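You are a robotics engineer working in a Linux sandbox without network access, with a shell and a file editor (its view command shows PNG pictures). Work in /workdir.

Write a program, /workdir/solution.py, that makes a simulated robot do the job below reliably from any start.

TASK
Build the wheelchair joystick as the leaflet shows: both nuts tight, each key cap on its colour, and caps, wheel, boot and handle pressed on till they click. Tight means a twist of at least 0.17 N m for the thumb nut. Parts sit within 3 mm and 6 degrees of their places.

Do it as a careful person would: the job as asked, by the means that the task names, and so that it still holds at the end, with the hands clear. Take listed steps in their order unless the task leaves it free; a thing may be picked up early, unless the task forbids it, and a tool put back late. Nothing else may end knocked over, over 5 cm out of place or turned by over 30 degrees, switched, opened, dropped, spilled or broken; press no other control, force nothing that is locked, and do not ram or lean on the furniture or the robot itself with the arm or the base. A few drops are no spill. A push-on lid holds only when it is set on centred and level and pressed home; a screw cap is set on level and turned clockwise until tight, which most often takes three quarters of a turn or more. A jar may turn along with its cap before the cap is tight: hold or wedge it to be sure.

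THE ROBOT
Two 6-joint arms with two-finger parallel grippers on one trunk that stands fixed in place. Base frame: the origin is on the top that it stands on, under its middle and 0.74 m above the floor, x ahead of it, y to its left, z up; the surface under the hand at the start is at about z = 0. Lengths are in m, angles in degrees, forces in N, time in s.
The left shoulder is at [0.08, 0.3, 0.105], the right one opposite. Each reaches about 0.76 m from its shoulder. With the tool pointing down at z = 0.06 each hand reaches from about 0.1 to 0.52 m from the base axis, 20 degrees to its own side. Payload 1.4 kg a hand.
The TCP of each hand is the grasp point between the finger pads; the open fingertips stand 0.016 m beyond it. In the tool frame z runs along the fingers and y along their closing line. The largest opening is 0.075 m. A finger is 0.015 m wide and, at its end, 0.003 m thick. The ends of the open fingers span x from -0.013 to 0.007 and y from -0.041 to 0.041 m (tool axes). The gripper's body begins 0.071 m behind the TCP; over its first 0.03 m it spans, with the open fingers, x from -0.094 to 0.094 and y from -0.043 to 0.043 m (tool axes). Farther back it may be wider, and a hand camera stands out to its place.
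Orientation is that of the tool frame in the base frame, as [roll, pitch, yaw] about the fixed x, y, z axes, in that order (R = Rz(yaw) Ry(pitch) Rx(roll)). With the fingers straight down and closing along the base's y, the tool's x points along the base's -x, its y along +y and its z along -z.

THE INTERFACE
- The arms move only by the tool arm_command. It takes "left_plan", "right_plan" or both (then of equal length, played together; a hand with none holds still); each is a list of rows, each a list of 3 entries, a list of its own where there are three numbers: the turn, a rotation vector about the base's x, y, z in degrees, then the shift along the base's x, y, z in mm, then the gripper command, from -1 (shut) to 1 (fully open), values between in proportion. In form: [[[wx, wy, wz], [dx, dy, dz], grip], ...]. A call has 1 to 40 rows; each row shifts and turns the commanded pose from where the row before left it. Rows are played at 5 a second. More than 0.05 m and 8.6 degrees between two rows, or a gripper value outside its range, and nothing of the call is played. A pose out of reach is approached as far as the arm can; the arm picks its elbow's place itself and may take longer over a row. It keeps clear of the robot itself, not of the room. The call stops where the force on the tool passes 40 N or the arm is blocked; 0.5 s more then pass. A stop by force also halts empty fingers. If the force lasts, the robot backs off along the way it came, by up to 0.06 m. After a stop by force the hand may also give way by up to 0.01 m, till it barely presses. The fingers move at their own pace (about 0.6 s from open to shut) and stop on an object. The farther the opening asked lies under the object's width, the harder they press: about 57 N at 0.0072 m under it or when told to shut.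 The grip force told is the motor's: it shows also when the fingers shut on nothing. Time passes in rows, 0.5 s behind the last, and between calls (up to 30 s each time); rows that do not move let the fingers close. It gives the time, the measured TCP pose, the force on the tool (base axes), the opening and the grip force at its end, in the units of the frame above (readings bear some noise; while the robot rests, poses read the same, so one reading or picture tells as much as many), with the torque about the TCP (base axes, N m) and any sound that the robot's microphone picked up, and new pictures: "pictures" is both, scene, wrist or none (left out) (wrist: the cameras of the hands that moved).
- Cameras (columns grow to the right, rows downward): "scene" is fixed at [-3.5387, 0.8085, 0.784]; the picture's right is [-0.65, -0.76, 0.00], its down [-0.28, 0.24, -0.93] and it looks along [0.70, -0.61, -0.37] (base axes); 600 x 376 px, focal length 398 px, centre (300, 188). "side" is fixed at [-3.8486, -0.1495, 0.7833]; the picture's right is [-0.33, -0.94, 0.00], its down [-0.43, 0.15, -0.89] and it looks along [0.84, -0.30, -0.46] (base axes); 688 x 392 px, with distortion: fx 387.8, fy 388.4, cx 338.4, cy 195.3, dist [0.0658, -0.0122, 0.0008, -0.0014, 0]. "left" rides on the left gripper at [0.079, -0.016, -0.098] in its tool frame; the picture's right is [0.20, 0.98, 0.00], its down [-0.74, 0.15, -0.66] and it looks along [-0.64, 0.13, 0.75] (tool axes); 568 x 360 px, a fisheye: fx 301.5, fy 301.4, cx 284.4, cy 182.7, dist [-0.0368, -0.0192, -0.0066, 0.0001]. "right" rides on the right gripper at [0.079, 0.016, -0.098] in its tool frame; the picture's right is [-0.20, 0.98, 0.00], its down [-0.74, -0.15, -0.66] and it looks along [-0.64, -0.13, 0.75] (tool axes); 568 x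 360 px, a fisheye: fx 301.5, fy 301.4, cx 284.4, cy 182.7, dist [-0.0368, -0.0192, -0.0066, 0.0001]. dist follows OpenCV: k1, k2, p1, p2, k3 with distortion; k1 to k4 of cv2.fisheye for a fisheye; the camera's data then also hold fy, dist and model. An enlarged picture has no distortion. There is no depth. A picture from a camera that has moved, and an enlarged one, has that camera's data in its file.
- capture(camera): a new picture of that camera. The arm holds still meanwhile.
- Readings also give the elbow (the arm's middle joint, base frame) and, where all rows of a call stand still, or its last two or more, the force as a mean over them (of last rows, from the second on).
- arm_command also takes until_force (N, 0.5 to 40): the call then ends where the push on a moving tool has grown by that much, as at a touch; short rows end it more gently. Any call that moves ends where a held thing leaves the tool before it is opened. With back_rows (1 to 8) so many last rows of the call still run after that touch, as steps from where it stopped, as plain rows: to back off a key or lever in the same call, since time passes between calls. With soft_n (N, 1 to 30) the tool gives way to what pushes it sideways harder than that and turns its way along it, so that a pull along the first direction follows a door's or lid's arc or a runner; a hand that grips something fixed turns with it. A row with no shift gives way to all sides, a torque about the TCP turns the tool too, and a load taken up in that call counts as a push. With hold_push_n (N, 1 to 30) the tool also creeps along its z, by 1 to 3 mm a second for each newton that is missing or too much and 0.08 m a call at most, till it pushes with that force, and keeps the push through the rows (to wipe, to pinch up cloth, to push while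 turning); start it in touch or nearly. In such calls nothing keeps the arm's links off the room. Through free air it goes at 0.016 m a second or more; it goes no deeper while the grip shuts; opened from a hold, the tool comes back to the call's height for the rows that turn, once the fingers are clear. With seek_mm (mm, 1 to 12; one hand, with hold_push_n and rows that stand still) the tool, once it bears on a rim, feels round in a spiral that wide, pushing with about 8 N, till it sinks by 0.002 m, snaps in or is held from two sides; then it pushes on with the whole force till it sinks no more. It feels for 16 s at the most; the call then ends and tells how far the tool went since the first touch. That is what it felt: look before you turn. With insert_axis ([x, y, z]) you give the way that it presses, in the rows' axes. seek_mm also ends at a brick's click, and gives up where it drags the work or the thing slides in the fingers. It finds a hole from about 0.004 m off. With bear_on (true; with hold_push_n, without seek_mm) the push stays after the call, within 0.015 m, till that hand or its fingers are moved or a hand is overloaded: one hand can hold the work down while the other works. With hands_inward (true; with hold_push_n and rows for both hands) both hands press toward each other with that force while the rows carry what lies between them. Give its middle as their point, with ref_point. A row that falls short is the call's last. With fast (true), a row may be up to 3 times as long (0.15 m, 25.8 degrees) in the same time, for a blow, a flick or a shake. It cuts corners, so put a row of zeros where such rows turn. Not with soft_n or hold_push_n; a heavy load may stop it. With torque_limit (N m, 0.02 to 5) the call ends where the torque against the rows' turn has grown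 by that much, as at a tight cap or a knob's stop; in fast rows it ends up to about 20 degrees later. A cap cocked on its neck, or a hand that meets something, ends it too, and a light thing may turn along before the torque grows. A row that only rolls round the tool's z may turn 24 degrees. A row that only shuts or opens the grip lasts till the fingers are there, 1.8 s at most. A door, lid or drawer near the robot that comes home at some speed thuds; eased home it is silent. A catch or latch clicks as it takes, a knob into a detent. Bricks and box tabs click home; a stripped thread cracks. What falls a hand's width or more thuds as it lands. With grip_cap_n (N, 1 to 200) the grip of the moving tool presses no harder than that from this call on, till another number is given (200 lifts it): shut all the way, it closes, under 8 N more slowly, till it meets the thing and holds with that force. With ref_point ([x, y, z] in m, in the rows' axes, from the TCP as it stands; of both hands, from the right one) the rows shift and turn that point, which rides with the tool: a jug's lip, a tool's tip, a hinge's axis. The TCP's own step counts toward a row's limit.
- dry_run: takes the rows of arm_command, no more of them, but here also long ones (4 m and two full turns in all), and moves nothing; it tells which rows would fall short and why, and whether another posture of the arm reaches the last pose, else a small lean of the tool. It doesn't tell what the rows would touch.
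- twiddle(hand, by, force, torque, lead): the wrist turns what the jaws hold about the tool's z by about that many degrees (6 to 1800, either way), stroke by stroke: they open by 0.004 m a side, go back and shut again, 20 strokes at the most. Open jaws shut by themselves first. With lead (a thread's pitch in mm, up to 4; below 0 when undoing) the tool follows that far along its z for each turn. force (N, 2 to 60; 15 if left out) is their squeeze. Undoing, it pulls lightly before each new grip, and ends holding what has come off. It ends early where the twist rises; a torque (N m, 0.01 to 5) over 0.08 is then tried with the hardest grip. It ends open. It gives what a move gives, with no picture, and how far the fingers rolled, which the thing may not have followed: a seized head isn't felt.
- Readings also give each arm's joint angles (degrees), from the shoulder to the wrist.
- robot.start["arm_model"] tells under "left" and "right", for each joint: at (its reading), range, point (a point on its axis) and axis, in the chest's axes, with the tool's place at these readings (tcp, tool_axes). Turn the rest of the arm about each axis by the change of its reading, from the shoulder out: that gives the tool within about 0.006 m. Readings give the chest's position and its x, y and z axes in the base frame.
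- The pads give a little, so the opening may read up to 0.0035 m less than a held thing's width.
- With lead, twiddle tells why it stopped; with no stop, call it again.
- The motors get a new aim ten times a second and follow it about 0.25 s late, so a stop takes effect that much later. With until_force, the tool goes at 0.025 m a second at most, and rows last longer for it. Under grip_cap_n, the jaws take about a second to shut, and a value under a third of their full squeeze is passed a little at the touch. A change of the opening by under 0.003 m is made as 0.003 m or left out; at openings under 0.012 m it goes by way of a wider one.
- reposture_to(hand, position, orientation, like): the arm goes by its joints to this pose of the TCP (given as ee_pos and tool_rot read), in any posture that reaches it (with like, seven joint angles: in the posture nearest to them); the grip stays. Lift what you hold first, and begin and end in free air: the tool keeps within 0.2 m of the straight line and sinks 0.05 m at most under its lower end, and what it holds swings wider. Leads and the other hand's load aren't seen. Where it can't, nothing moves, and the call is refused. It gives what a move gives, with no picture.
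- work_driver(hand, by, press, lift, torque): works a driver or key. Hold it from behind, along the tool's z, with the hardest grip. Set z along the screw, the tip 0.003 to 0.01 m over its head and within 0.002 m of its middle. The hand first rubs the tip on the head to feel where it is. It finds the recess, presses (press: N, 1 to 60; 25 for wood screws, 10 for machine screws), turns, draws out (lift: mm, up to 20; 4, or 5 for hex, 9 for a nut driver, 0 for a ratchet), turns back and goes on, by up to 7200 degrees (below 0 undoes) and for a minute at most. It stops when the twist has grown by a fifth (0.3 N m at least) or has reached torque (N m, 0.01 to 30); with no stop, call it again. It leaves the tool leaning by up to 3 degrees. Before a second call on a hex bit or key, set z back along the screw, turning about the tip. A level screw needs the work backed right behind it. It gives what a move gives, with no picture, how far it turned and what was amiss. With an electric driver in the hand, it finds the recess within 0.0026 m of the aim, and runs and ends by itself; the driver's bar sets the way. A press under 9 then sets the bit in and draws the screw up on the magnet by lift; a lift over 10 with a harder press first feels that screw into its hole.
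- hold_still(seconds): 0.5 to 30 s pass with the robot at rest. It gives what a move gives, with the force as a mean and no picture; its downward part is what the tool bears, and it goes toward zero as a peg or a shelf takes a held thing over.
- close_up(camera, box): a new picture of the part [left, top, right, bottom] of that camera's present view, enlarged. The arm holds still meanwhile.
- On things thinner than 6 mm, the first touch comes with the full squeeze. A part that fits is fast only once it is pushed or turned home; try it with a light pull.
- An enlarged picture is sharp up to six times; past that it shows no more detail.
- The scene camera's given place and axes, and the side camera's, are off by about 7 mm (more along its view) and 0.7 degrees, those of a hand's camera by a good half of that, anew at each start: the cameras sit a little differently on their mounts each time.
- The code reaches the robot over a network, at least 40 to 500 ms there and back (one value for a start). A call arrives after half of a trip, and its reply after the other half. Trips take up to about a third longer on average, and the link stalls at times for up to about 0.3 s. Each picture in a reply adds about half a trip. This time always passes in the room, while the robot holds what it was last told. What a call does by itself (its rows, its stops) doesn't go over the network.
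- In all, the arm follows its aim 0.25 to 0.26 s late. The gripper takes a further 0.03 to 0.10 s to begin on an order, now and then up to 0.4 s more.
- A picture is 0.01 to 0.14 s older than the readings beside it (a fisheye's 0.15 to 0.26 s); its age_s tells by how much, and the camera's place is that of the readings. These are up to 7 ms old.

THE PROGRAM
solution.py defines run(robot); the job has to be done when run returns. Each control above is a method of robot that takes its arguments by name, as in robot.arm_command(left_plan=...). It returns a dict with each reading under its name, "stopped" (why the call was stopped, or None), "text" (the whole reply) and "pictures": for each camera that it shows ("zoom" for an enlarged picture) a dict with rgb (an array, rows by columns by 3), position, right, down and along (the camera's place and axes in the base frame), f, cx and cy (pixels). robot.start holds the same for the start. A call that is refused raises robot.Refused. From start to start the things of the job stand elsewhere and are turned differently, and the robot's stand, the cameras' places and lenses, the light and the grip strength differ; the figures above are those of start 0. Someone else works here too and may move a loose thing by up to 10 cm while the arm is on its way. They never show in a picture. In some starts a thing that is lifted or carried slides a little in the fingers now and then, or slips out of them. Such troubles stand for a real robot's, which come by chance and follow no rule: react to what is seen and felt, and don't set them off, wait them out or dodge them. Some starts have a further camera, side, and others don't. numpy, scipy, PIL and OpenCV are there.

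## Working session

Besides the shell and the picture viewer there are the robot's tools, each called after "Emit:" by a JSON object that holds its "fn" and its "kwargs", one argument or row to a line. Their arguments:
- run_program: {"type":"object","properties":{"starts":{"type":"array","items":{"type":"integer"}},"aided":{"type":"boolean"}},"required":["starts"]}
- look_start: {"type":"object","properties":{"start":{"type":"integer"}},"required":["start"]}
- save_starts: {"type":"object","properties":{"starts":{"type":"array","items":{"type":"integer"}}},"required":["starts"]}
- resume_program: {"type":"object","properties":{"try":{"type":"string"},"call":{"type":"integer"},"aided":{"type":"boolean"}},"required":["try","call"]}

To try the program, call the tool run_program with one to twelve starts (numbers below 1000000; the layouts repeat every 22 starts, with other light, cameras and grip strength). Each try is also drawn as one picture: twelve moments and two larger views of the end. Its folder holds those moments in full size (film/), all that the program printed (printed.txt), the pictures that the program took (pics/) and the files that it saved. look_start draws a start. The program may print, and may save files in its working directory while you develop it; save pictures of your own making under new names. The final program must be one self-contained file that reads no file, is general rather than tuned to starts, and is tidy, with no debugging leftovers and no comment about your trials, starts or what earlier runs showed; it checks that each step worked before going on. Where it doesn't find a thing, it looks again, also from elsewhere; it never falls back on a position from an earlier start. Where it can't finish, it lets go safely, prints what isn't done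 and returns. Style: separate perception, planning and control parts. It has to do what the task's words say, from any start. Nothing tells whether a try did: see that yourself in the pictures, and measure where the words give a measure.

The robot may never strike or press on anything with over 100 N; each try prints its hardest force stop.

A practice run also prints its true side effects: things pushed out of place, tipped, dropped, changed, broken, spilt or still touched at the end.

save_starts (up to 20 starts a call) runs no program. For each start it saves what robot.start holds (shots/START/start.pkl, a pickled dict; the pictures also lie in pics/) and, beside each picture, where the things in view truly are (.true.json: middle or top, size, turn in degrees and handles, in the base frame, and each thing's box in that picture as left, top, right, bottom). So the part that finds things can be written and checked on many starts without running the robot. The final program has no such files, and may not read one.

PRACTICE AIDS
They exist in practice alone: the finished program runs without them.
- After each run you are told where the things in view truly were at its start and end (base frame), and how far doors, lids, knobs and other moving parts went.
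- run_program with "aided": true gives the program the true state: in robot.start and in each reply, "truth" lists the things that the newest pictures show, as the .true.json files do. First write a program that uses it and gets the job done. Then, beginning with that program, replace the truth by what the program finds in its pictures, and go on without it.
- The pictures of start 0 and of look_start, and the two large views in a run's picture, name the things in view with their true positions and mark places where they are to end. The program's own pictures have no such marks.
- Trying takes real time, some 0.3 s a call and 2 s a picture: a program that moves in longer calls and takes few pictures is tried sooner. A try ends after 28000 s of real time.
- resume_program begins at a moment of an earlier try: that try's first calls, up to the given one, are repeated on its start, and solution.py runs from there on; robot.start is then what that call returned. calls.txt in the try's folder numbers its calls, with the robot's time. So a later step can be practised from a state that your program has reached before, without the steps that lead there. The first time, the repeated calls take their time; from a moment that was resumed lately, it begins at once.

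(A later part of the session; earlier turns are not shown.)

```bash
            elif height == TRAVEL_HEIGHT and min(gaps) > min(1 * MM, gaps[0] - 2 * MM):
                tight.append((np.mean(np.minimum(gaps, margin)) + min(gaps), path))
    yield from (path for _, path in sorted(tight, key=lambda entry: -entry[0]))


def turning(arm, start, axis, degrees, drop=0.0, step=6.0):
    """Motor angles that turn the tool clockwise from a pose about an upright axis through a point, sinking as it goes."""
    path = [reach(arm, pose(axis - (0, 0, drop * share)) @ about("z", -degrees * share) @ pose(-axis) @ start, 0.0)
            for share in np.linspace(0, 1, 2 + int(abs(degrees) / step))]
    if any(angles is None for angles in path):
        raise Setback("a turn of the hand is out of reach")
    return path


''')
sub('f_planning.py','''def above(tool, rise, lean=0.0):''','''def above(tool, rise):''')
sub('f_planning.py','''unit(np.array([0, 0, 1.0]) - (tool[:3, 2] if lean else 0))''','''unit((0, 0, 1) - tool[:3, 2])''')
sub('f_planning.py','above(tool, height, grasp.lean)','above(tool, height)')
sub('f_planning2.py','world.free_space([thing]), []','world.free_space(world.group(thing)), []')
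sub('b_models.py','''        self.clear, self.mouth, self.rest = np.array(heights) * MM
''','''        self.clear, self.mouth, self.rest = np.array(heights) * MM
        self.aside = 65 * MM if kind.long else kind.high[1] + 13 * MM if spigot else 0.0
''')
EOF
cat > src/g_control.py <<'EOF'
# ======================================================================================================================
# Control: moving one arm
# ======================================================================================================================

class Arm:
    """One arm with its gripper and camera. Poses given to it and read from it are true ones, not the motors'."""

    def __init__(self, robot, name):
        self.robot, self.name, self.reply = robot, name, robot.start
        self.linkage = Linkage(robot.start["arm_model"][name], np.array(robot.start["chest position"]))
        self.lens = Picture(robot.start["pictures"][name])
        self.calibration = Calibration(self.linkage, inverse(self.told) @ self.lens.told)
        self.aim, self.opening, self.pushed = self.told, OPEN, 0.0
        self.held = self.hold = None
        self.parked, self.sounds = False, ""

    def read(self, what):
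        return np.array(self.reply[f"{self.name}_{what}"], float)

    @property
    def told(self):
        return pose(self.read("ee_pos"), Rotation.from_euler("xyz", self.read("tool_rot"), degrees=True).as_matrix())

    @property
    def width(self):
        return max(float(self.read("width")), 0.0)

    @property
    def angles(self):
        return self.linkage.angles(self.told)

    @property
    def tool(self):
        return self.calibration.true_tool(self.angles)

    @property
    def aim_angles(self):
        return self.linkage.angles(self.aim)

    @property
    def aimed(self):
        return self.calibration.true_tool(self.aim_angles)

    @property
    def load(self):
        """Where the held part is."""
        return self.tool @ self.hold

    def outline_points(self):
        points = hand_points(max(self.width, self.opening))
        return np.r_[points, apply(self.hold, self.held.kind.skin)] if self.held else points

    def note(self, reply):
        """Keeps a reply's readings. Tells why the move ended early, if it did."""
        self.reply, self.parked = reply, False
        self.sounds += str(reply.get("heard", ""))
        log(self.name, "reply", note(self))  # DEBUG
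        trouble = reply["stopped"] or next((key for key in reply if "out of reach" in key), None)
        if trouble:
            self.aim, self.pushed = self.told, 0.0
        if self.held and self.width < 0.4 * self.held.kind.grips[0].width:
            thing, self.held = self.held, None
            thing.lose(self.load)
            raise Setback(f"the {thing.kind.name} slipped out of the fingers")
        return trouble

    def rows(self, aims):
        steps = (step_between(a, b) for a, b in zip([self.aim, *aims], aims))
        return [[(step[:3] / DEG).tolist(), (step[3:] / MM).tolist(), 2 * self.opening / OPEN - 1] for step in steps]

    def can_follow(self, path):
        """Asks the robot whether a path of motor angles keeps clear of the robot itself."""
        picks = np.unique(np.linspace(0, len(path) - 1, 30).round().astype(int))
        reply = self.robot.dry_run(**{f"{self.name}_plan": self.rows([self.linkage.tool(path[k]) for k in picks])})
        log("dry", reply["text"][:200])  # DEBUG
        return "would fall short" not in reply["text"]

    def play(self, aims, **options):
        """Plays one row for each motor pose."""
        for first in range(0, len(aims), 40):
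            reply = self.robot.arm_command(**{f"{self.name}_plan": self.rows(aims[first:first + 40])}, **options)
            self.aim = aims[first:first + 40][-1]
            trouble = self.note(reply)
            if trouble:
                return trouble
        return None

    def follow(self, path, pace=1.0, rest=3):
        """Follows a path of motor angles, starting and ending gently, then rests for some rows."""
        path = np.array([self.aim_angles] + list(path))
        tools = [self.linkage.tool(angles) for angles in path]
        steps = np.array([step_between(a, b) for a, b in zip(tools, tools[1:])])
        lengths = np.maximum(np.linalg.norm(steps[:, 3:], axis=1) / 0.03, np.linalg.norm(steps[:, :3], axis=1) / 0.12)
        marks = np.r_[0, np.cumsum(lengths / pace + 1e-9)]
        ramp = [0.25, 0.5, 0.75] if marks[-1] > 2 else []
        rows = np.r_[ramp, np.ones(int(np.ceil(max(marks[-1] - 2 * sum(ramp), 0)))), ramp[::-1]]
        times = np.cumsum(rows) / rows.sum() * marks[-1]
        aims = [self.linkage.tool(np.array([np.interp(t, marks, column) for column in path.T])) for t in times]
        return self.play(aims + aims[-1:] * rest)

    def slide(self, goal, pace=0.35):
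        """Moves the tool's aim in a straight line."""
        path = straight(self, self.aimed, goal)
        if path is None:
            raise Setback("a straight move is out of reach")
        if self.follow(path, pace):
            raise Setback("the hand was stopped")

    def guide(self, goal):
        """Moves the tool by what it lacks to a pose, which makes up for how it trails its aim."""
        self.slide(nudge(self.aimed, step_between(self.tool, goal)))

    def settle(self, goal, sideways, upward=1.5 * MM):
        """Brings the tool to a pose, judged at the fingertips or under the held part. Tells how much too high it is."""
        points = apply(self.hold, self.held.kind.box[::2]) if self.held else np.array([(0, 0, 16 * MM)])
        self.guide(goal)
        for left in range(5, -1, -1):
            miss = apply(goal, points) - apply(self.tool, points)
            log("   miss", miss.mean(0) / MM, np.linalg.norm(miss[:, :2], axis=1).max() / MM)  # DEBUG
            there = np.linalg.norm(miss[:, :2], axis=1).max() < sideways and abs(miss[:, 2].mean()) < upward
            if there or not left or self.tool[2, 3] - self.aimed[2, 3] > 8 * MM:
                return -miss[:, 2].mean()
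            self.slide(nudge(self.aimed, np.r_[0, 0, step_between(self.tool, goal)[2], miss.mean(0)]))

    def lift(self, rise):
        """Draws the hand up and back along its fingers; at the end of its reach it also draws in."""
        inward = unit((self.linkage.base - self.aimed[:3, 3]) * (1, 1, 0))
        rise = np.clip(TRAVEL_HEIGHT - self.aimed[2, 3], 0, rise)
        goals = (pose(inward * drawn) @ above(self.aimed, rise) for drawn in np.arange(0, 0.08, 0.005))
        self.slide(next((goal for goal in goals if straight(self, self.aimed, goal)), self.aimed))

    def push(self, angles, force, rest=2):
        """Ramps to a straight downward push with the arm in a posture."""
        count = 1 + int(max((force - self.pushed) / 4, (self.pushed - force) / 8))
        aims = [self.linkage.tool(self.calibration.pushing(angles, level))
                for level in np.linspace(self.pushed, force, count + 1)[1:]]
        self.pushed = force
        return self.play(aims + aims[-1:] * rest)

    def twist(self, path, torque):
        """Follows a path under the present push till the twist rises. Tells whether it did."""
        aims = [self.linkage.tool(self.calibration.pushing(angles, self.pushed)) for angles in path]
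        return self.play(aims + aims[-1:] * 2, torque_limit=torque)

    def ease(self, path):
        """Takes the push off, at the posture of a path that the arm has got to."""
        self.push(min(path, key=lambda angles: abs(angles[5] - self.angles[5])), 0, 1)

    def shut(self, force=FULL_GRIP):
        self.opening = 0.0
        self.play([self.aim] * 2, grip_cap_n=force)

    def open(self, opening):
        """Lets go of what is held, and opens the fingers."""
        self.held, self.opening = None, min(opening, OPEN)
        self.play([self.aim] * 2, grip_cap_n=FULL_GRIP)

    def snap(self, points=None):
        """A picture from the hand's camera: the whole view, or enlarged round some points."""
        box = None
        if points is not None:
            self.lens.camera = self.tool @ self.calibration.mount
            pixels = np.clip(self.lens.pixels(points), 0, self.lens.size)
            low, high = pixels.min(0) - 20, pixels.max(0) + 20
            side = max((high - low).max(), 90)
            if side < 300:
                corner = np.clip((low + high - side) / 2, 0, self.lens.size - side - 1)
                box = [int(value) for value in np.r_[corner, corner + side]]
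        if box is None:
            picture = Picture(self.robot.capture(camera=self.name)["pictures"][self.name])
        else:
            picture = Picture(self.robot.close_up(camera=self.name, box=box)["pictures"]["zoom"])
        picture.calibration, picture.opening, picture.told_tool = self.calibration, self.width, self.told
        picture.load = (self.held.kind.pieces, self.hold) if self.held else None
        self.calibration.place(picture)
        if self.calibration.table_colour is not None:
            weigh_light(picture)
        return picture


EOF
cat > src/h_handling.py <<'EOF'
# ======================================================================================================================
# Control: looking round, taking things and setting them down
# ======================================================================================================================

VIEWS = [(0.29, 0.135, 8, 0, 80), (0.16, 0.22, 25, 15, 0), (0.17, 0.14, 5, 0, 35),
         (0.28, 0.135, 8, 0, -80), (0.16, 0.22, 25, -15, 0), (0.17, 0.14, 5, 0, -35)]
INNER_BEARINGS = np.linspace(0, 100, 11)
OUTER_BEARINGS = {"right": np.linspace(-15, -90, 6), "left": (-15, -30, -45)}
MARGIN = 15 * MM


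class Hands:
    """Both arms at work on the table."""

    def __init__(self, robot):
        self.right, self.left = self.arms = Arm(robot, "right"), Arm(robot, "left")
        self.world = World(self.arms)

    def travel(self, arm, goal, margin=MARGIN):
        path = next((path for path in routes(self.world, arm, goal, margin) if arm.can_follow(path)), None)
        if path is None:
            raise Setback("there is no free way for the hand")
        if arm.follow(path, 0.6 if arm.held else 1.0):
            reached = np.abs(np.array(path) - arm.angles).max(1).argmin()
            arm.follow(path[reached::-1][:5], 0.5)
            raise Setback("the hand was stopped on its way")

    def free_stances(self, arm, stances, margin):
        for goal in stances:
            angles = reach(arm, goal)
            if angles is not None and clearance(self.world, arm, angles, arm.outline_points()) >= margin:
                yield goal

    def park(self, arm):
        if not arm.parked:
            stances = [stance(arm, bearing, 0.15, 0.16, 10) for bearing in (-25, -15, -5, 5, 15)]
            self.travel(arm, next(self.free_stances(arm, stances, MARGIN), stances[-1]))
            arm.parked = True

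    def make_way_for(self, arm):
        self.park(self.left if arm is self.right else self.right)

    def look_round(self, arm, bearings, margin=MARGIN):
        """Pictures from many postures along a ring round the arm's base."""
        pictures = []
        for bearing, (radius, *rest) in zip(bearings, itertools.cycle(VIEWS)):
            stances = [stance(arm, bearing, radius - shorter, *rest) for shorter in (0, 0.04, 0.08, 0.14)]
            for goal in itertools.islice(self.free_stances(arm, stances, margin), 1):
                with contextlib.suppress(Setback):
                    self.travel(arm, goal, margin)
                    pictures.append(arm.snap())
        return pictures

    def calibrate_arms(self):
        """Each arm looks over the middle first, and swings outward only as far as it has seen the table go."""
        world, pictures = self.world, []
        self.right.slide(stance(self.right, 0, 0.25, 0.14, 5), 0.6)
        for arm, margin in ((self.right, MARGIN), (self.left, 40 * MM)):
            escape = way_out(world, arm, margin)
            if escape:
                arm.follow(escape, 0.5)
            own = self.look_round(arm, INNER_BEARINGS, margin)
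            learn_hand(arm.calibration, own)
            pictures += own
            world.leaflet = find_leaflet(calibrate(pictures))
            world.learn_table(Chart(pictures, world.fixtures))
            pictures += self.look_round(arm, OUTER_BEARINGS[arm.name])
            self.park(arm)
        return pictures

    def survey(self):
        """Calibrates both arms and finds the leaflet, the parts and the bare table."""
        world, pictures = self.world, self.calibrate_arms()
        world.leaflet = find_leaflet(calibrate(pictures))
        chart, missing = Chart(pictures, world.fixtures), []
        for kind in PARTS:
            thing = find(chart, RESTING[kind], world.things)
            (world.things if thing else missing).append(thing or Thing(kind, shift(0.3), lost=True))
        before = [picture.camera for picture in pictures]
        world.leaflet = find_leaflet(calibrate(pictures, anchors_of(world.things, pictures)))
        for thing in world.things:
            view = best_views(pictures, thing.pose, thing.kind, 1)[0]
            thing.pose = view.camera @ inverse(before[pictures.index(view)]) @ thing.pose
            rest_on_table(thing, pictures, world.bodies(thing))
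        world.learn_table(Chart(pictures, world.fixtures))
        world.things += missing
        log("found", [(thing.kind.name, thing.pose[:3, 3] / MM, thing.lost) for thing in world.things])  # DEBUG

    def search(self, thing):
        """Looks for a lost thing: first round where it was, then all over the table with both cameras."""
        world, group, pictures = self.world, self.world.group(thing), []
        kinds = [merged(group)] if len(group) > 1 else RESTING[thing.kind.upright]
        nearer = min(self.arms, key=lambda arm: polar(arm, thing.pose)[1] - (0.1 if arm is self.right else 0))
        bearing = np.clip(-np.sign(nearer.linkage.base[1]) * polar(nearer, thing.pose)[0], -80, 85)
        rounds = [(nearer, bearing + np.array([20, 5, 10, -20, -5, -10]))]
        for arm, bearings in rounds + [(arm, [*INNER_BEARINGS, *OUTER_BEARINGS[arm.name]]) for arm in self.arms]:
            self.make_way_for(arm)
            arm.opening = arm.opening if arm.held else OPEN
            pictures += self.look_round(arm, bearings)
            known = [other for other in world.built + world.loose if other not in group and other is not arm.held]
            found = find(Chart(pictures, world.fixtures), kinds, known)
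            if found:
                rest_on_table(found, pictures, [other.body for other in known])
                world.move(thing, found.pose)
                thing.kind, thing.lost = thing.kind if thing.built else found.kind, False
                log("FOUND", thing.kind.name, thing.pose[:3, 3] / MM, yaw_of(thing.pose))  # DEBUG
                return
        raise Setback(f"the {thing.kind.upright.name} is nowhere to be seen")

    def look_at(self, arm, thing, picture=None):
        """Measures anew where a thing stands. If it is not there, it counts as lost, with all that is built on it."""
        picture = picture or arm.snap(apply(thing.pose, thing.kind.box))
        expected = thing.pose if thing.built else shift(z=-thing.pose[2, 3]) @ thing.pose
        fit = refit(picture, thing.kind, expected, self.world.bodies(thing, arm.held))
        log("   look", thing.kind.name, step_between(thing.pose, fit.pose) / U, fit.support, fit.weakest, fit.length / MM, "z", fit.pose[2, 3] / MM); show(picture, thing.kind.pieces, fit)  # DEBUG
        if not fit.good():
            self.world.group(thing)[0].lost = True
            raise Setback(f"the {thing.kind.name} is not where it was")
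        self.world.move(thing, fit.pose)

    def check_hold(self, arm, picture=None):
        """Measures how the held part sits in the fingers."""
        picture = picture or arm.snap(apply(arm.load, arm.held.kind.box))
        fit = refit_in_hand(picture, arm.held.kind, arm.hold, self.world.bodies(*self.world.group(arm.held)))
        show(picture, arm.held.kind.pieces, Fit(picture.tool @ fit.pose))  # DEBUG
        if fit.good(0.35):
            arm.hold = fit.pose
            picture.load = arm.held.kind.pieces, arm.hold

    def close_on(self, thing, grasp):
        """Brings the open fingers, which are close by, round a thing and shuts them."""
        arm = grasp.arm
        if arm.settle(levelled(thing.pose) @ grasp.tool, 1.0 * MM) > 3 * MM:
            raise Setback(f"something keeps the fingers from the {thing.kind.name}")
        planned = inverse(grasp.tool)
        hold = nudge(planned, step_between(planned, inverse(arm.tool) @ levelled(thing.pose)) * (0, 1, 0, 1, 0, 1))
        arm.shut(grasp.grip.force)
        if not 0.55 * grasp.grip.width < arm.width < grasp.grip.width + 3 * MM:
            arm.open(grasp.opening)
            raise Setback(f"the fingers did not close on the {thing.kind.name}")
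        arm.held, arm.hold = thing, hold

    def approach(self, thing, grasp):
        """Takes the open hand to just over a thing."""
        self.make_way_for(grasp.arm)
        grasp.arm.opening = grasp.opening
        self.travel(grasp.arm, above(levelled(thing.pose) @ grasp.tool, grasp.rise))

    def descend(self, thing, grasp):
        for rise in (grasp.rise - 8 * MM, 7 * MM):
            grasp.arm.guide(above(levelled(thing.pose) @ grasp.tool, rise))

    def take(self, thing, grasp):
        log("TAKE", thing.kind.name, thing.pose[:3, 3] / MM, grasp.arm.name, grasp.yaw, grasp.lean, grasp.opening / MM)  # DEBUG
        self.approach(thing, grasp)
        self.look_at(grasp.arm, thing)
        self.descend(thing, grasp)
        self.close_on(thing, grasp)
        self.check_hold(grasp.arm)
        grasp.arm.lift(28 * MM)

    def put(self, grasp, place):
        """Sets the held thing down on the table."""
        arm, thing = grasp.arm, grasp.arm.held
        log("PUT", thing.kind.name, place[:3, 3] / MM, yaw_of(place))  # DEBUG
        self.travel(arm, shift(z=25 * MM) @ place @ inverse(arm.hold))
        self.check_hold(arm)
        goal = place @ inverse(arm.hold)
        arm.guide(shift(z=7 * MM) @ goal)
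        if arm.settle(shift(z=-0.8 * MM) @ goal, 3 * MM, 1.2 * MM) > 4 * MM:
            raise Setback(f"something lies under the {thing.kind.name}")
        self.world.move(thing, flat_pose(*arm.load[:2, 3], yaw_of(arm.load)))
        arm.open(grasp.opening)
        arm.lift(grasp.rise)
        self.look_at(arm, thing)

    def carry(self, thing, kind, places, allows=None):
        """Moves a thing to one of the rated places and stands it there as the given kind. Tells whether it could."""
        for grasp, setting, place in transfers(self.world, thing, kind, places, allows):
            if self.can_take(thing, grasp):
                self.take(thing, grasp)
                if kind is not thing.kind:
                    thing.kind, grasp.arm.hold = kind, grasp.arm.hold @ thing.kind.rest
                self.put(setting, place)
                return True
        return False

    def can_take(self, thing, grasp):
        """Asks the robot whether a grasp keeps clear of the robot itself."""
        self.make_way_for(grasp.arm)
        tool, arm = levelled(thing.pose) @ grasp.tool, grasp.arm
        path = [reach(arm, goal, 0.0) for goal in (raised(arm, above(tool, grasp.rise)), above(tool, grasp.rise), tool)]
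        arm.opening = grasp.opening
        return all(angles is not None for angles in path) and arm.can_follow(
            list(np.linspace(arm.aim_angles, path[0], 20)) + path)

    def make_room(self, thing):
        """Moves another part aside: one that keeps a thing from being taken, or else one from the middle."""
        world = self.world
        blocker = None if grasps_for(world, thing, self.arms) else blocker_of(world, thing)
        centre = thing.pose if blocker else shift(0.27, -0.1)
        for other in [blocker] if blocker else sorted(world.loose, key=lambda other: distance(other.pose, centre)):
            least = max(distance(other.pose, centre) + 0.03, 0.15)
            places = [entry for entry in spots(world, self.right, other, other.kind) if distance(entry[1], centre) > least]
            if other is not thing and self.carry(other, other.kind, places):
                return
        raise Setback(f"the {thing.kind.upright.name} cannot be brought within reach")

    def set_aside(self, arm):
        """Puts down whatever the hand holds, at a free place close by."""
        thing = arm.held
        thing.pose = thing.pose if thing.built else levelled(arm.load)
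        grasp = Grasp(arm, thing.kind, thing.kind.grips[0], 0, 0)
        grasp.tool = inverse(arm.hold)
        place = best_place(self.world, thing, grasp, spots(self.world, arm, thing, thing.kind))[1]
        if place is None:
            raise Setback(f"there is no room for the {thing.kind.name}")
        self.put(grasp, place)

    def recover(self):
        """After a setback: lifts the hands, finds what is lost, and puts down what is held."""
        for arm in (arm for arm in self.arms if not arm.parked):
            if arm.opening == 0 and (not arm.held or arm.held.built and arm.held.kind is not CASE):
                arm.open(arm.width + 10 * MM)
            arm.lift(0.06)
        for thing in (thing for thing in self.world.things if thing.lost):
            self.search(thing)
        for arm in (arm for arm in self.arms if arm.held):
            self.set_aside(arm)


EOF
rm src/h_job.py; cat > src/i_job.py <<'EOF'
# ======================================================================================================================
# The job
# ======================================================================================================================

TRIES = 6
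PROBES = np.array([(0, 0), (1.3, 0), (-1.3, 0), (0, 1.3), (0, -1.3), (2.6, 0), (-2.6, 0)]) * MM
PRESSES = (12, 20, 27, 33)
PITCH, SWING = 1 * MM, 100
RUNNING_PUSH, TIGHTENING_PUSH = 12, 17
SNUG_TWIST, LEAST_TWIST, FULL_TWIST = 0.15, 0.24, 0.30


class Job(Hands):
    """The steps of the leaflet. The right hand does them; the left one brings what lies on its side."""

    def __init__(self, robot):
        super().__init__(robot)
        self.seated, self.done = {}, []

    def persist(self, step):
        for attempt in range(TRIES):
            try:
                if attempt or any(thing.lost for thing in self.world.things):
                    self.recover()
                self.place_case()
                self.do(step)
                return
            except Setback as setback:
                print(f"Setback with the {step.kind.name}: {setback}.")
                log("SETBACK", setback)  # DEBUG
        raise Setback(f"the {step.kind.name} could not be fitted")

    def place_case(self):
        """Sees to it that the case stands where the right arm can do every step."""
        world, case = self.world, self.world.part(CASE)
        allows = functools.partial(bench_allows, world, self.right)
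        for _ in range(8):
            if allows(case.pose):
                return
            if not (self.carry(case, CASE, benches(world, self.right), allows)
                    or not grasps_for(world, case, [self.right], (0,))
                    and self.carry(case, CASE, spots(world, self.right, case, CASE))):
                self.make_room(case)
        raise Setback("the case cannot be brought to a place to build at")

    def fetch(self, step):
        """Gets a step's part into the right hand, in a grasp with which it can be seated."""
        world, arm, kind = self.world, self.right, step.kind
        for _ in range(6):
            things = [thing for thing in world.loose if thing.kind.upright is kind]
            direct = [(cost, grasp, thing) for thing in things if thing.kind is kind
                      for cost, grasp in grasps_for(world, thing, [arm], (0,), seating_yaws(step))[:4]]
            for _, grasp, thing in sorted(direct, key=lambda entry: entry[0]):
                if self.can_take(thing, grasp):
                    self.take(thing, grasp)
                    arm.hold = aligned(arm.hold, step)
                    return thing
            thing = min(things, key=lambda thing: polar(arm, thing.pose)[1])
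            allows = functools.partial(can_seat_from, world, arm, thing, step)
            if not self.carry(thing, kind, spots(world, arm, thing, kind), allows):
                self.make_room(thing)
        raise Setback(f"the {kind.name} cannot be brought within reach")

    def do(self, step):
        log("STEP", step.kind.name)  # DEBUG
        arm, thing = self.right, self.seated.get(step)
        if thing is None or not thing.built:
            thing = self.seated[step] = self.fetch(step)
            self.seat(step)
        elif step.fastening:
            self.take_in_seat(step)
        if step.fastening:
            (self.screw if step.fastening == "screw" else self.press)(step)
        if arm.held:
            arm.open(max(arm.width, step.kind.grips[0].width) + 10 * MM)
            arm.lift(step.kind.high[2] - step.kind.grips[0].tips[2] + 14 * MM)
        self.confirm(step)

    def seat(self, step):
        """Lines the held part up with its seat by sight, and lowers it there."""
        world, arm, host = self.world, self.right, self.world.part(step.host)
        seat = step.seat

        def over(height, x=0.0, y=0.0):
            return levelled(host.pose @ seat) @ shift(x, y, height) @ inverse(arm.hold)

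        self.travel(arm, over(step.clear + 6 * MM, y=-step.aside))
        self.check_hold(arm)
        picture = arm.snap()
        self.look_at(arm, host, picture)
        if step.spigot:
            owner, pieces = step.spigot
            seat = inverse(host.pose) @ find_spigot(arm.snap(apply(host.pose @ seat, pieces[0].points)), pieces,
                                                    host.pose @ seat, world.bodies(world.part(owner), arm.held))
        arm.settle(over(step.clear + 5 * MM), 1.5 * MM, 2.5 * MM)
        arm.settle(over(step.mouth + 4 * MM), 1.0 * MM, 2 * MM)
        if not step.kind.long:
            picture = arm.snap()
            self.check_hold(arm, picture)
            self.look_at(arm, host, picture)
        for probe in PROBES @ about("z", step.yaw)[:2, :2].T:
            arm.settle(over(step.mouth + 3 * MM, *probe), 0.45 * MM, 2 * MM)
            if self.sink(step, (host.pose @ seat)[2, 3]):
                arm.held.pose, arm.held.built = levelled(host.pose @ seat) @ shift(z=step.rest), True
                return
            arm.slide(shift(z=over(step.mouth + 4 * MM)[2, 3] - arm.aimed[2, 3]) @ arm.aimed)
        arm.slide(shift(z=step.clear - step.mouth + 3 * MM) @ arm.aimed)
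        raise Setback(f"the {step.kind.name} does not go into its seat")

    def sink(self, step, level):
        """Lowers the held part straight down by stages, with a light push where it sticks. Tells whether it got there."""
        arm = self.right
        stages = np.linspace(step.mouth + 3 * MM, step.rest - 0.5 * MM, 2 + int((step.mouth - step.rest) / (7 * MM)))
        for height in level + stages[1:]:
            arm.slide(shift(z=height - arm.load[2, 3]) @ arm.aimed, 0.15)
            log("   sunk to", (arm.load[2, 3] - level) / MM, "of", (height - level) / MM)  # DEBUG
            if arm.load[2, 3] > height + 1.5 * MM or height == level + stages[-1]:
                posture = arm.aim_angles
                arm.push(posture, 4)
                arm.push(posture, 0)
                log("   felt", (arm.load[2, 3] - level) / MM)  # DEBUG
            if arm.load[2, 3] > height + 2.2 * MM:
                return False
        return True

    def look_at_seated(self, step, spread):
        """Measures the host and the part in its seat. Tells how far the part is from where it belongs."""
        arm, host, thing = self.right, self.world.part(step.host), self.seated[step]
        picture = arm.snap()
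        if not thing.kind.long:
            self.look_at(arm, host, picture)
        fit = refit(picture, thing.kind, thing.pose, self.world.bodies(thing), spread)
        log("   seated", thing.kind.name, step_between(host.pose @ step.seat, fit.pose) / U, fit.support, fit.weakest); show(picture, thing.kind.pieces, fit)  # DEBUG
        if not fit.good(0.4):
            thing.built = False
            thing.lose(thing.pose)
            raise Setback(f"the {thing.kind.name} is not in its seat")
        return fit.pose

    def seat_grasp(self, step, yaw):
        grip = copy.copy(step.kind.grips[0])
        grip.force = FULL_GRIP
        return Grasp(self.right, step.kind, grip, yaw, 0, 11 * MM)

    def take_in_seat(self, step):
        """Grips anew a part that is in its seat but not yet fast."""
        thing, grasp = self.seated[step], self.seat_grasp(step, step.yaw)
        self.approach(thing, grasp)
        thing.pose = self.look_at_seated(step, (0.2, 0.2, 0.01, 1, 1, 1))
        self.descend(thing, grasp)
        self.close_on(thing, grasp)

    def press(self, step):
        """Pushes the held part down, harder by stages, till it clicks."""
        arm = self.right
        arm.shut()
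        posture, arm.sounds = arm.angles, ""
        for force in PRESSES:
            if arm.push(posture, force) or "snap" in arm.sounds:
                break
        arm.push(posture, 0)
        if "snap" not in arm.sounds:
            raise Setback(f"the {step.kind.name} did not click")

    def screw(self, step):
        """Runs the held nut down stroke by stroke till it is snug, then tightens it."""
        arm, nut, snug = self.right, self.seated[step], False
        for _ in range(22):
            if snug and self.tighten():
                return
            snug = not snug and self.stroke(step)
            grasp = self.seat_grasp(step, 30 if snug else SWING)
            arm.open(grasp.opening)
            arm.follow(turning(arm, arm.aimed, nut.pose[:3, 3], self.hand_yaw(nut) - grasp.yaw))
            nut.pose = levelled(self.look_at_seated(step, (0.2, 0.2, 0.01, 1.5, 1.5, 0.1)))
            self.close_on(nut, grasp)
        raise Setback("the nut does not get tight")

    def hand_yaw(self, thing):
        return yaw_of(inverse(thing.pose) @ self.right.tool @ DOWN)

    def stroke(self, step):
        """Turns the nut as far as the wrist goes, pressing down to keep the case still. Tells whether it got snug."""
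        arm, nut = self.right, self.seated[step]
        start = self.hand_yaw(nut)
        path = turning(arm, arm.tool, arm.load[:3, 3], start + SWING, PITCH * (start + SWING) / 360)
        arm.push(path[0], RUNNING_PUSH, 1)
        snug = arm.twist(path[1:], SNUG_TWIST)
        arm.ease(path)
        height = nut.pose[2, 3] - (self.world.part(step.host).pose @ step.seat)[2, 3]
        nut.pose = shift(z=-min(PITCH * (start - self.hand_yaw(nut)) / 360, height)) @ nut.pose
        log("   stroke", start, self.hand_yaw(nut), "height", height / MM, snug)  # DEBUG
        return bool(snug)

    def tighten(self):
        """Turns the nut by small steps under a firm push while reading the twist. Tells whether it got tight."""
        arm, twists = self.right, [0.0, 0.0]
        path = turning(arm, arm.tool, arm.load[:3, 3], 50, step=4)
        for angles in path:
            stopped = arm.push(angles, TIGHTENING_PUSH, 3)
            twists.append(float(arm.read("wrist_torque")[2]))
            if stopped or twists[-1] >= FULL_TWIST or LEAST_TWIST <= twists[-1] < twists[-3] + 0.015:
                break
        arm.ease(path)
        log("   twists", np.array(twists[2:]))  # DEBUG
        return min(twists[-2:]) >= LEAST_TWIST or twists[-1] >= FULL_TWIST

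    def confirm(self, step):
        """Checks in a picture that the part sits in its place."""
        host, thing = self.world.part(step.host), self.seated[step]
        thing.pose = host.pose @ step.seat @ pose(rotation=(inverse(host.pose) @ thing.pose)[:3, :3])
        found = self.look_at_seated(step, (0.5, 0.5, 2, 2, 2, 0.3 if step.fastening else 1.5))
        if np.linalg.norm(found[:3, 3] - thing.pose[:3, 3]) > 2.8 * MM:
            raise Setback(f"the {thing.kind.name} is not quite home")

    def leave(self):
        """Puts down anything that is still held and takes both hands clear."""
        for thing in self.world.things:
            thing.lost = False
        for action in (self.recover, *(functools.partial(self.park, arm) for arm in self.arms)):
            with contextlib.suppress(Setback):
                action()


def run(robot):
    job, left = Job(robot), list(STEPS)
    try:
        job.survey()
        while left:
            job.persist(left[0])
            left.pop(0)
    except (Setback, robot.Refused) as trouble:
        print(f"Stopped: {trouble}. Not done: {', '.join(step.kind.name for step in left)}.")
    job.leave()
    if not left:
        print("The joystick is built.")
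EOF
python3 - <<'EOF'
exec(open('/workdir/dev/ed.py').read())
sub('a_geometry.py','import copy\n','import contextlib\nimport copy\n')
sub('e_finding.py','''    def __init__(self, kind, frame):
        self.kind, self.pose = kind, frame
        self.built, self.lost = kind is CASE, False
''','''    def __init__(self, kind, frame, lost=False):
        self.kind, self.pose, self.built, self.lost = kind, frame, kind is CASE, lost

    def lose(self, frame):
        """Notes that the thing got away near a pose. The case takes along what is built on it."""
        self.lost = True
        if self.kind is not CASE:
            self.pose, self.built = frame, False
''')
sub('i_job.py','''            thing.built = False
            thing.lose''','''            thing.lose''')
sub('b_models.py','PARTS = [COVER, CASE, BOARD, UNIT, LYING_HANDLE,','PARTS = [COVER, CASE, BOARD, UNIT, HANDLE,')
between('f_planning2.py','def benches','def near','''def benches(world, arm):
    """Places at which to build, each with what speaks against it, the best first."""
    room_at, rated = world.free_space(world.built), []
    for bearing, radius, yaw in itertools.product(range(-75, 80, 3), (0.275, 0.29, 0.305), (0, -10, 10, -20, 20)):
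        frame = around(arm, bearing, radius, yaw)
        room = room_round(room_at, CASE, frame)
        if room > 16 * MM:
            cost = 6 * max(1 - room / (65 * MM), 0) ** 2 + (yaw / 25) ** 2 + max(bearing - 20, 0) / 60
            rated.append((cost + abs(radius - 0.29) * 8, frame))
    return sorted(rated, key=lambda entry: entry[0])


def spots(world, arm, thing, kind):
    """Free places from which the arm can take a part well, each with what speaks against it, the best first."""
    room_at, rated = world.free_space(world.group(thing)), []
    for bearing, radius in itertools.product(range(-100, 100, 4), np.arange(0.22, 0.41, 0.02)):
        place = around(arm, bearing, radius)
        if room_at(place[:3, 3]) < 25 * MM:
            continue
        for yaw in range(-180, 180, 20):
            frame = place @ about("z", yaw)
            room = room_round(room_at, kind, frame)
            if room > (13 if kind.long else 16) * MM:
                cost = 4 * max(1 - room / (55 * MM), 0) ** 2 + ((radius - 0.3) / 0.09) ** 2
                cost += 0.7 * distance(frame, thing.pose) + ((yaw / 70) ** 2 if kind.period == 360 else 0)
                rated.append((cost, frame))
    return sorted(rated, key=lambda entry: entry[0])


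''')
between('f_planning2.py','def near','def best_place','')
sub('f_planning2.py','def bench_allows','''def can_seat_from(world, arm, thing, step, frame):
    """Whether the arm could take a step's part well from a place, in a grasp with which it can be seated."""
    grasps = (Grasp(arm, step.kind, step.kind.grips[0], yaw, 0) for yaw in seating_yaws(step))
    return any(grasp_cost(world, thing, grasp, frame) < 2.5 for grasp in grasps)


def aligned(hold, step):
    """The hold of a part that repeats as it turns, renamed so that the hand has the step's yaw in the part's frame."""
    off = yaw_of(inverse(hold) @ DOWN) - step.yaw
    return hold @ about("z", off - (wrap(off, step.kind.period) if step.kind.period else 0))


def bench_allows''')
between('f_planning2.py','    for other in sorted(world.things',None,'''    for other in sorted(world.loose, key=lambda other: distance(other.pose, thing.pose)):
        if other is not thing and distance(other.pose, thing.pose) < 0.2:
            if grasps_for(world, thing, world.arms, ignore=[other]):
                return other
    return None


''')
s=open('/workdir/dev/harness.py').read()
s+='''
def show(pic,pieces,fit):
    if _LOG['f']:
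        _LOG['k']=_LOG.get('k',0)+1
        cv2.imwrite(f"ov_{_LOG['n']}_{_LOG['k']}.jpg",overlay(pic,[(pieces,fit.pose)]+[r for r in pic.riders if r[0] is not pieces])[...,::-1])
'''
open('/workdir/dev/harness.py','w').write(s)
EOF
python3 -c "exec(open('/workdir/dev/env.py').read())"; cat shots/0/pics/000_scene.true.json | head -c 700; python3 - <<'EOF'
exec(open('/workdir/dev/env.py').read())
for n,k,r in calls('runs/026_start0'): pass
print({a:b for a,b in r.items() if a not in('pictures','text','truth')}); print(r['truth'][:3])
for n,k,r in calls('runs/026_start0'):
    if 'heard' in r: print(r['heard'], len(r.get('truth',[])))
EOF
```

```text
{"time_s": 0.0, "things": [{"name": "joystick case", "centre": [0.325, -0.176, 0.028], "size": [0.18, 0.056, 0.055], "yaw": -42.0, "tilt": 0, "foot_top_z": [0.0, 0.055], "box": [98, 117, 114, 126]}, {"name": "stick unit", "centre": [0.326, 0.008, 0.043], "size": [0.032, 0.032, 0.086], "yaw": -148.0, "tilt": 0, "foot_top_z": [0.0, 0.086]}, {"name": "circuit board", "centre": [0.197, -0.264, 0.01], "size": [0.058, 0.042, 0.02], "yaw": -77.0, "tilt": 0, "foot_top_z": [0.0, 0.02]}, {"name": "joystick cover", "centre": [0.17, 0.143, 0.01], "size": [0.18, 0.056, 0.019], "yaw": 47.0, "tilt": 0, "foot_top_z": [0.0, 0.019], "box": [60, 131, 84, 134]}, {"name": "thumb nut", "centre": [0.382, -0.024, 0{'stopped': None, '3.21 times; it has an f, cx and cy of its own': ''}
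[{'name': 'joystick case', 'centre': [0.234, -0.525, 0.028], 'size': [0.18, 0.056, 0.055], 'yaw': -77.0, 'tilt': 0, 'foot_top_z': [0.0, 0.055]}, {'name': 'stick unit', 'centre': [0.241, -0.555, 0.047], 'size': [0.032, 0.032, 0.086], 'yaw': 13.0, 'tilt': 0, 'foot_top_z': [0.004, 0.09]}, {'name': 'joystick cover', 'centre': [0.234, -0.526, 0.044], 'size': [0.18, 0.056, 0.019], 'yaw': -77.0, 'tilt': 0, 'foot_top_z': [0.034, 0.053]}]
snap 12
snap 8
snap 8
```

```bash
cd /workdir && wc -l src/*.py dev/harness.py build.py && cat build.py dev/harness.py
```

```text
   175 src/a_geometry.py
   112 src/b_arm_model.py
   199 src/b_models.py
   209 src/c_pictures.py
   180 src/d_calibration.py
   227 src/e_finding.py
   104 src/e_world.py
   188 src/f_planning.py
   114 src/f_planning2.py
   180 src/g_control.py
   231 src/h_handling.py
   235 src/i_job.py
    79 dev/harness.py
     7 build.py
  2240 total
import glob,sys,re
src=''.join(open(f).read() for f in sorted(glob.glob('/workdir/src/*.py')))
if sys.argv[1]=='final':
    out=''.join(l for l in src.splitlines(True) if '# DEBUG' not in l).rstrip()+'\n'
else:
    out='import os\nos.environ["OMP_NUM_THREADS"]=os.environ["OPENBLAS_NUM_THREADS"]="1"\n'+src+open('/workdir/dev/harness.py').read()+open(sys.argv[1]).read()
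open('/workdir/solution.py','w').write(out); compile(out,'solution.py','exec')
# ---- development harness (not in the final file)
import os, pickle, time, traceback, glob, json
cv2.setNumThreads(1)
np.set_printoptions(precision=2, suppress=True, linewidth=250)
U = np.repeat([DEG, MM], 3)
_LOG = {'f': None, 'n': 0}
def log(*a):
    s = ' '.join(f'{x:.3f}' if isinstance(x, (float, np.floating)) else str(x) for x in a)
    if _LOG['f']: _LOG['f'].write(f"[{_LOG['n']}] {s}\n"); _LOG['f'].flush()
    elif not _LOG.get('quiet'): print(s)
def note(arm):
    r = arm.reply
    extra = {k: v for k, v in r.items() if not k.startswith(('left_', 'right_', 'chest', 'left j', 'right j')) and k not in ('text', 'pictures', 'truth', 'clock', 'stopped', 'arm_model')}
    return f"t={r['clock']} z={arm.tool[2,3]/MM:.1f} lag={step_between(arm.aim, arm.told)/U} F={arm.read('force')} Tz={arm.read('wrist_torque')} w={arm.width/MM:.0f} gf={arm.read('grasp_force')} stop={r['stopped']} {extra or ''}"
class Recorder:
    def __init__(s, robot, first=0):
        s.robot, s.start, s.Refused = robot, robot.start, robot.Refused
        s.f = open('calls.pkl', 'wb'); _LOG['f'] = open('log.txt', 'w'); _LOG['n'] = first; s.truth = {}
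        pickle.dump(('start', {}, robot.start), s.f); s.last = robot.start
    def __getattr__(s, name):
        def call(**k):
            _LOG['n'] += 1
            r = getattr(s.robot, name)(**k); s.last = r
            pickle.dump((name, k, r), s.f); s.f.flush()
            return r
        return call
class Replay:
    class Refused(Exception): pass
    def __init__(s, folder):
        s.f = open(folder + '/calls.pkl', 'rb'); s.start = pickle.load(s.f)[2]
    def __getattr__(s, name):
        def call(**k):
            n, _, r = pickle.load(s.f); _LOG['n'] += 1; s.last = r
            if n != name: raise EOFError(f'replay diverged at {_LOG["n"]}: {n} vs {name}')
            return r
        return call
def calls(folder):
    f = open(folder + '/calls.pkl', 'rb')
    while True:
        try: yield pickle.load(f)
        except EOFError: return
ALLKINDS = lambda: {v.name: v for v in list(globals().values()) + list(CAPS.values()) + [k for v in globals().values() if isinstance(v, dict) for l in v.values() if isinstance(l, (list, tuple)) for k in l] if isinstance(v, Kind)}
class _P(pickle.Pickler):
    def persistent_id(s, o):
        if isinstance(o, Kind): return ('kind', o.name)
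        if isinstance(o, (Recorder, Replay)): return ('robot', 0)
        if isinstance(o, type) and globals().get(o.__name__) is o: return ('class', o.__name__)
        if isinstance(o, dict) and 'pictures' in o and o['pictures']: return ('reply', {k: v for k, v in o.items() if k != 'pictures'})
def dump_state(job, name=None):
    name = name or f"state_{_LOG['n']}.pkl"
    with open(name, 'wb') as f: _P(f).dump(job)
    log('STATE', name)
def load_state(path, robot):
    class L(pickle.Unpickler):
        def persistent_load(s, i): return {'kind': lambda: ALLKINDS()[i[1]], 'robot': lambda: robot, 'class': lambda: globals()[i[1]], 'reply': lambda: i[1]}[i[0]]()
    return L(open(path, 'rb')).load()
def resume(robot, path):
    return load_state('/workdir/runs/' + path, Recorder(robot, int(path.split('_')[-1][:-4])))
def truth(job, *names):
    r = job.right.robot.last
    return [(t['name'], t['centre'], t['yaw'], t['tilt'], t['foot_top_z']) for t in r.get('truth', []) if not names or any(n in t['name'] for n in names)]
def overlay(pic,scene,gain=1.6,up=1,all_=False):
    im=(255*(pic.rgb/255.)**(1/gain)).astype('uint8'); im=cv2.resize(im,None,fx=up,fy=up,interpolation=cv2.INTER_CUBIC)
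    for k,(pieces,fr) in enumerate(scene):
        if all_:
            for pc in pieces:
                a,b=pc.outline(apply(inverse(fr),pic.camera[:3,3]))
                for p,q in zip(a,b):
                    uv=(pic.pixels(apply(fr,np.linspace(p,q,6)))+.5)*up-.5; cv2.polylines(im,[np.int32(np.clip(uv,-3e3,3e3)*16)],False,(255,0,255),1,cv2.LINE_AA,4)
        else:
            P=visible_outline(pic,pieces,fr,scene[:k]+scene[k+1:])[0]
            if len(P):
                for u in (pic.pixels(P)+.5)*up-.5: cv2.circle(im,tuple(np.int32(u*16)),12,[(255,0,255),(0,255,255),(255,255,0),(0,255,0)][k%4],-1,cv2.LINE_AA,4)
    return im

def show(pic,pieces,fit):
    if _LOG['f']:
        _LOG['k']=_LOG.get('k',0)+1
        cv2.imwrite(f"ov_{_LOG['n']}_{_LOG['k']}.jpg",overlay(pic,[(pieces,fit.pose)]+[r for r in pic.riders if r[0] is not pieces])[...,::-1])
```

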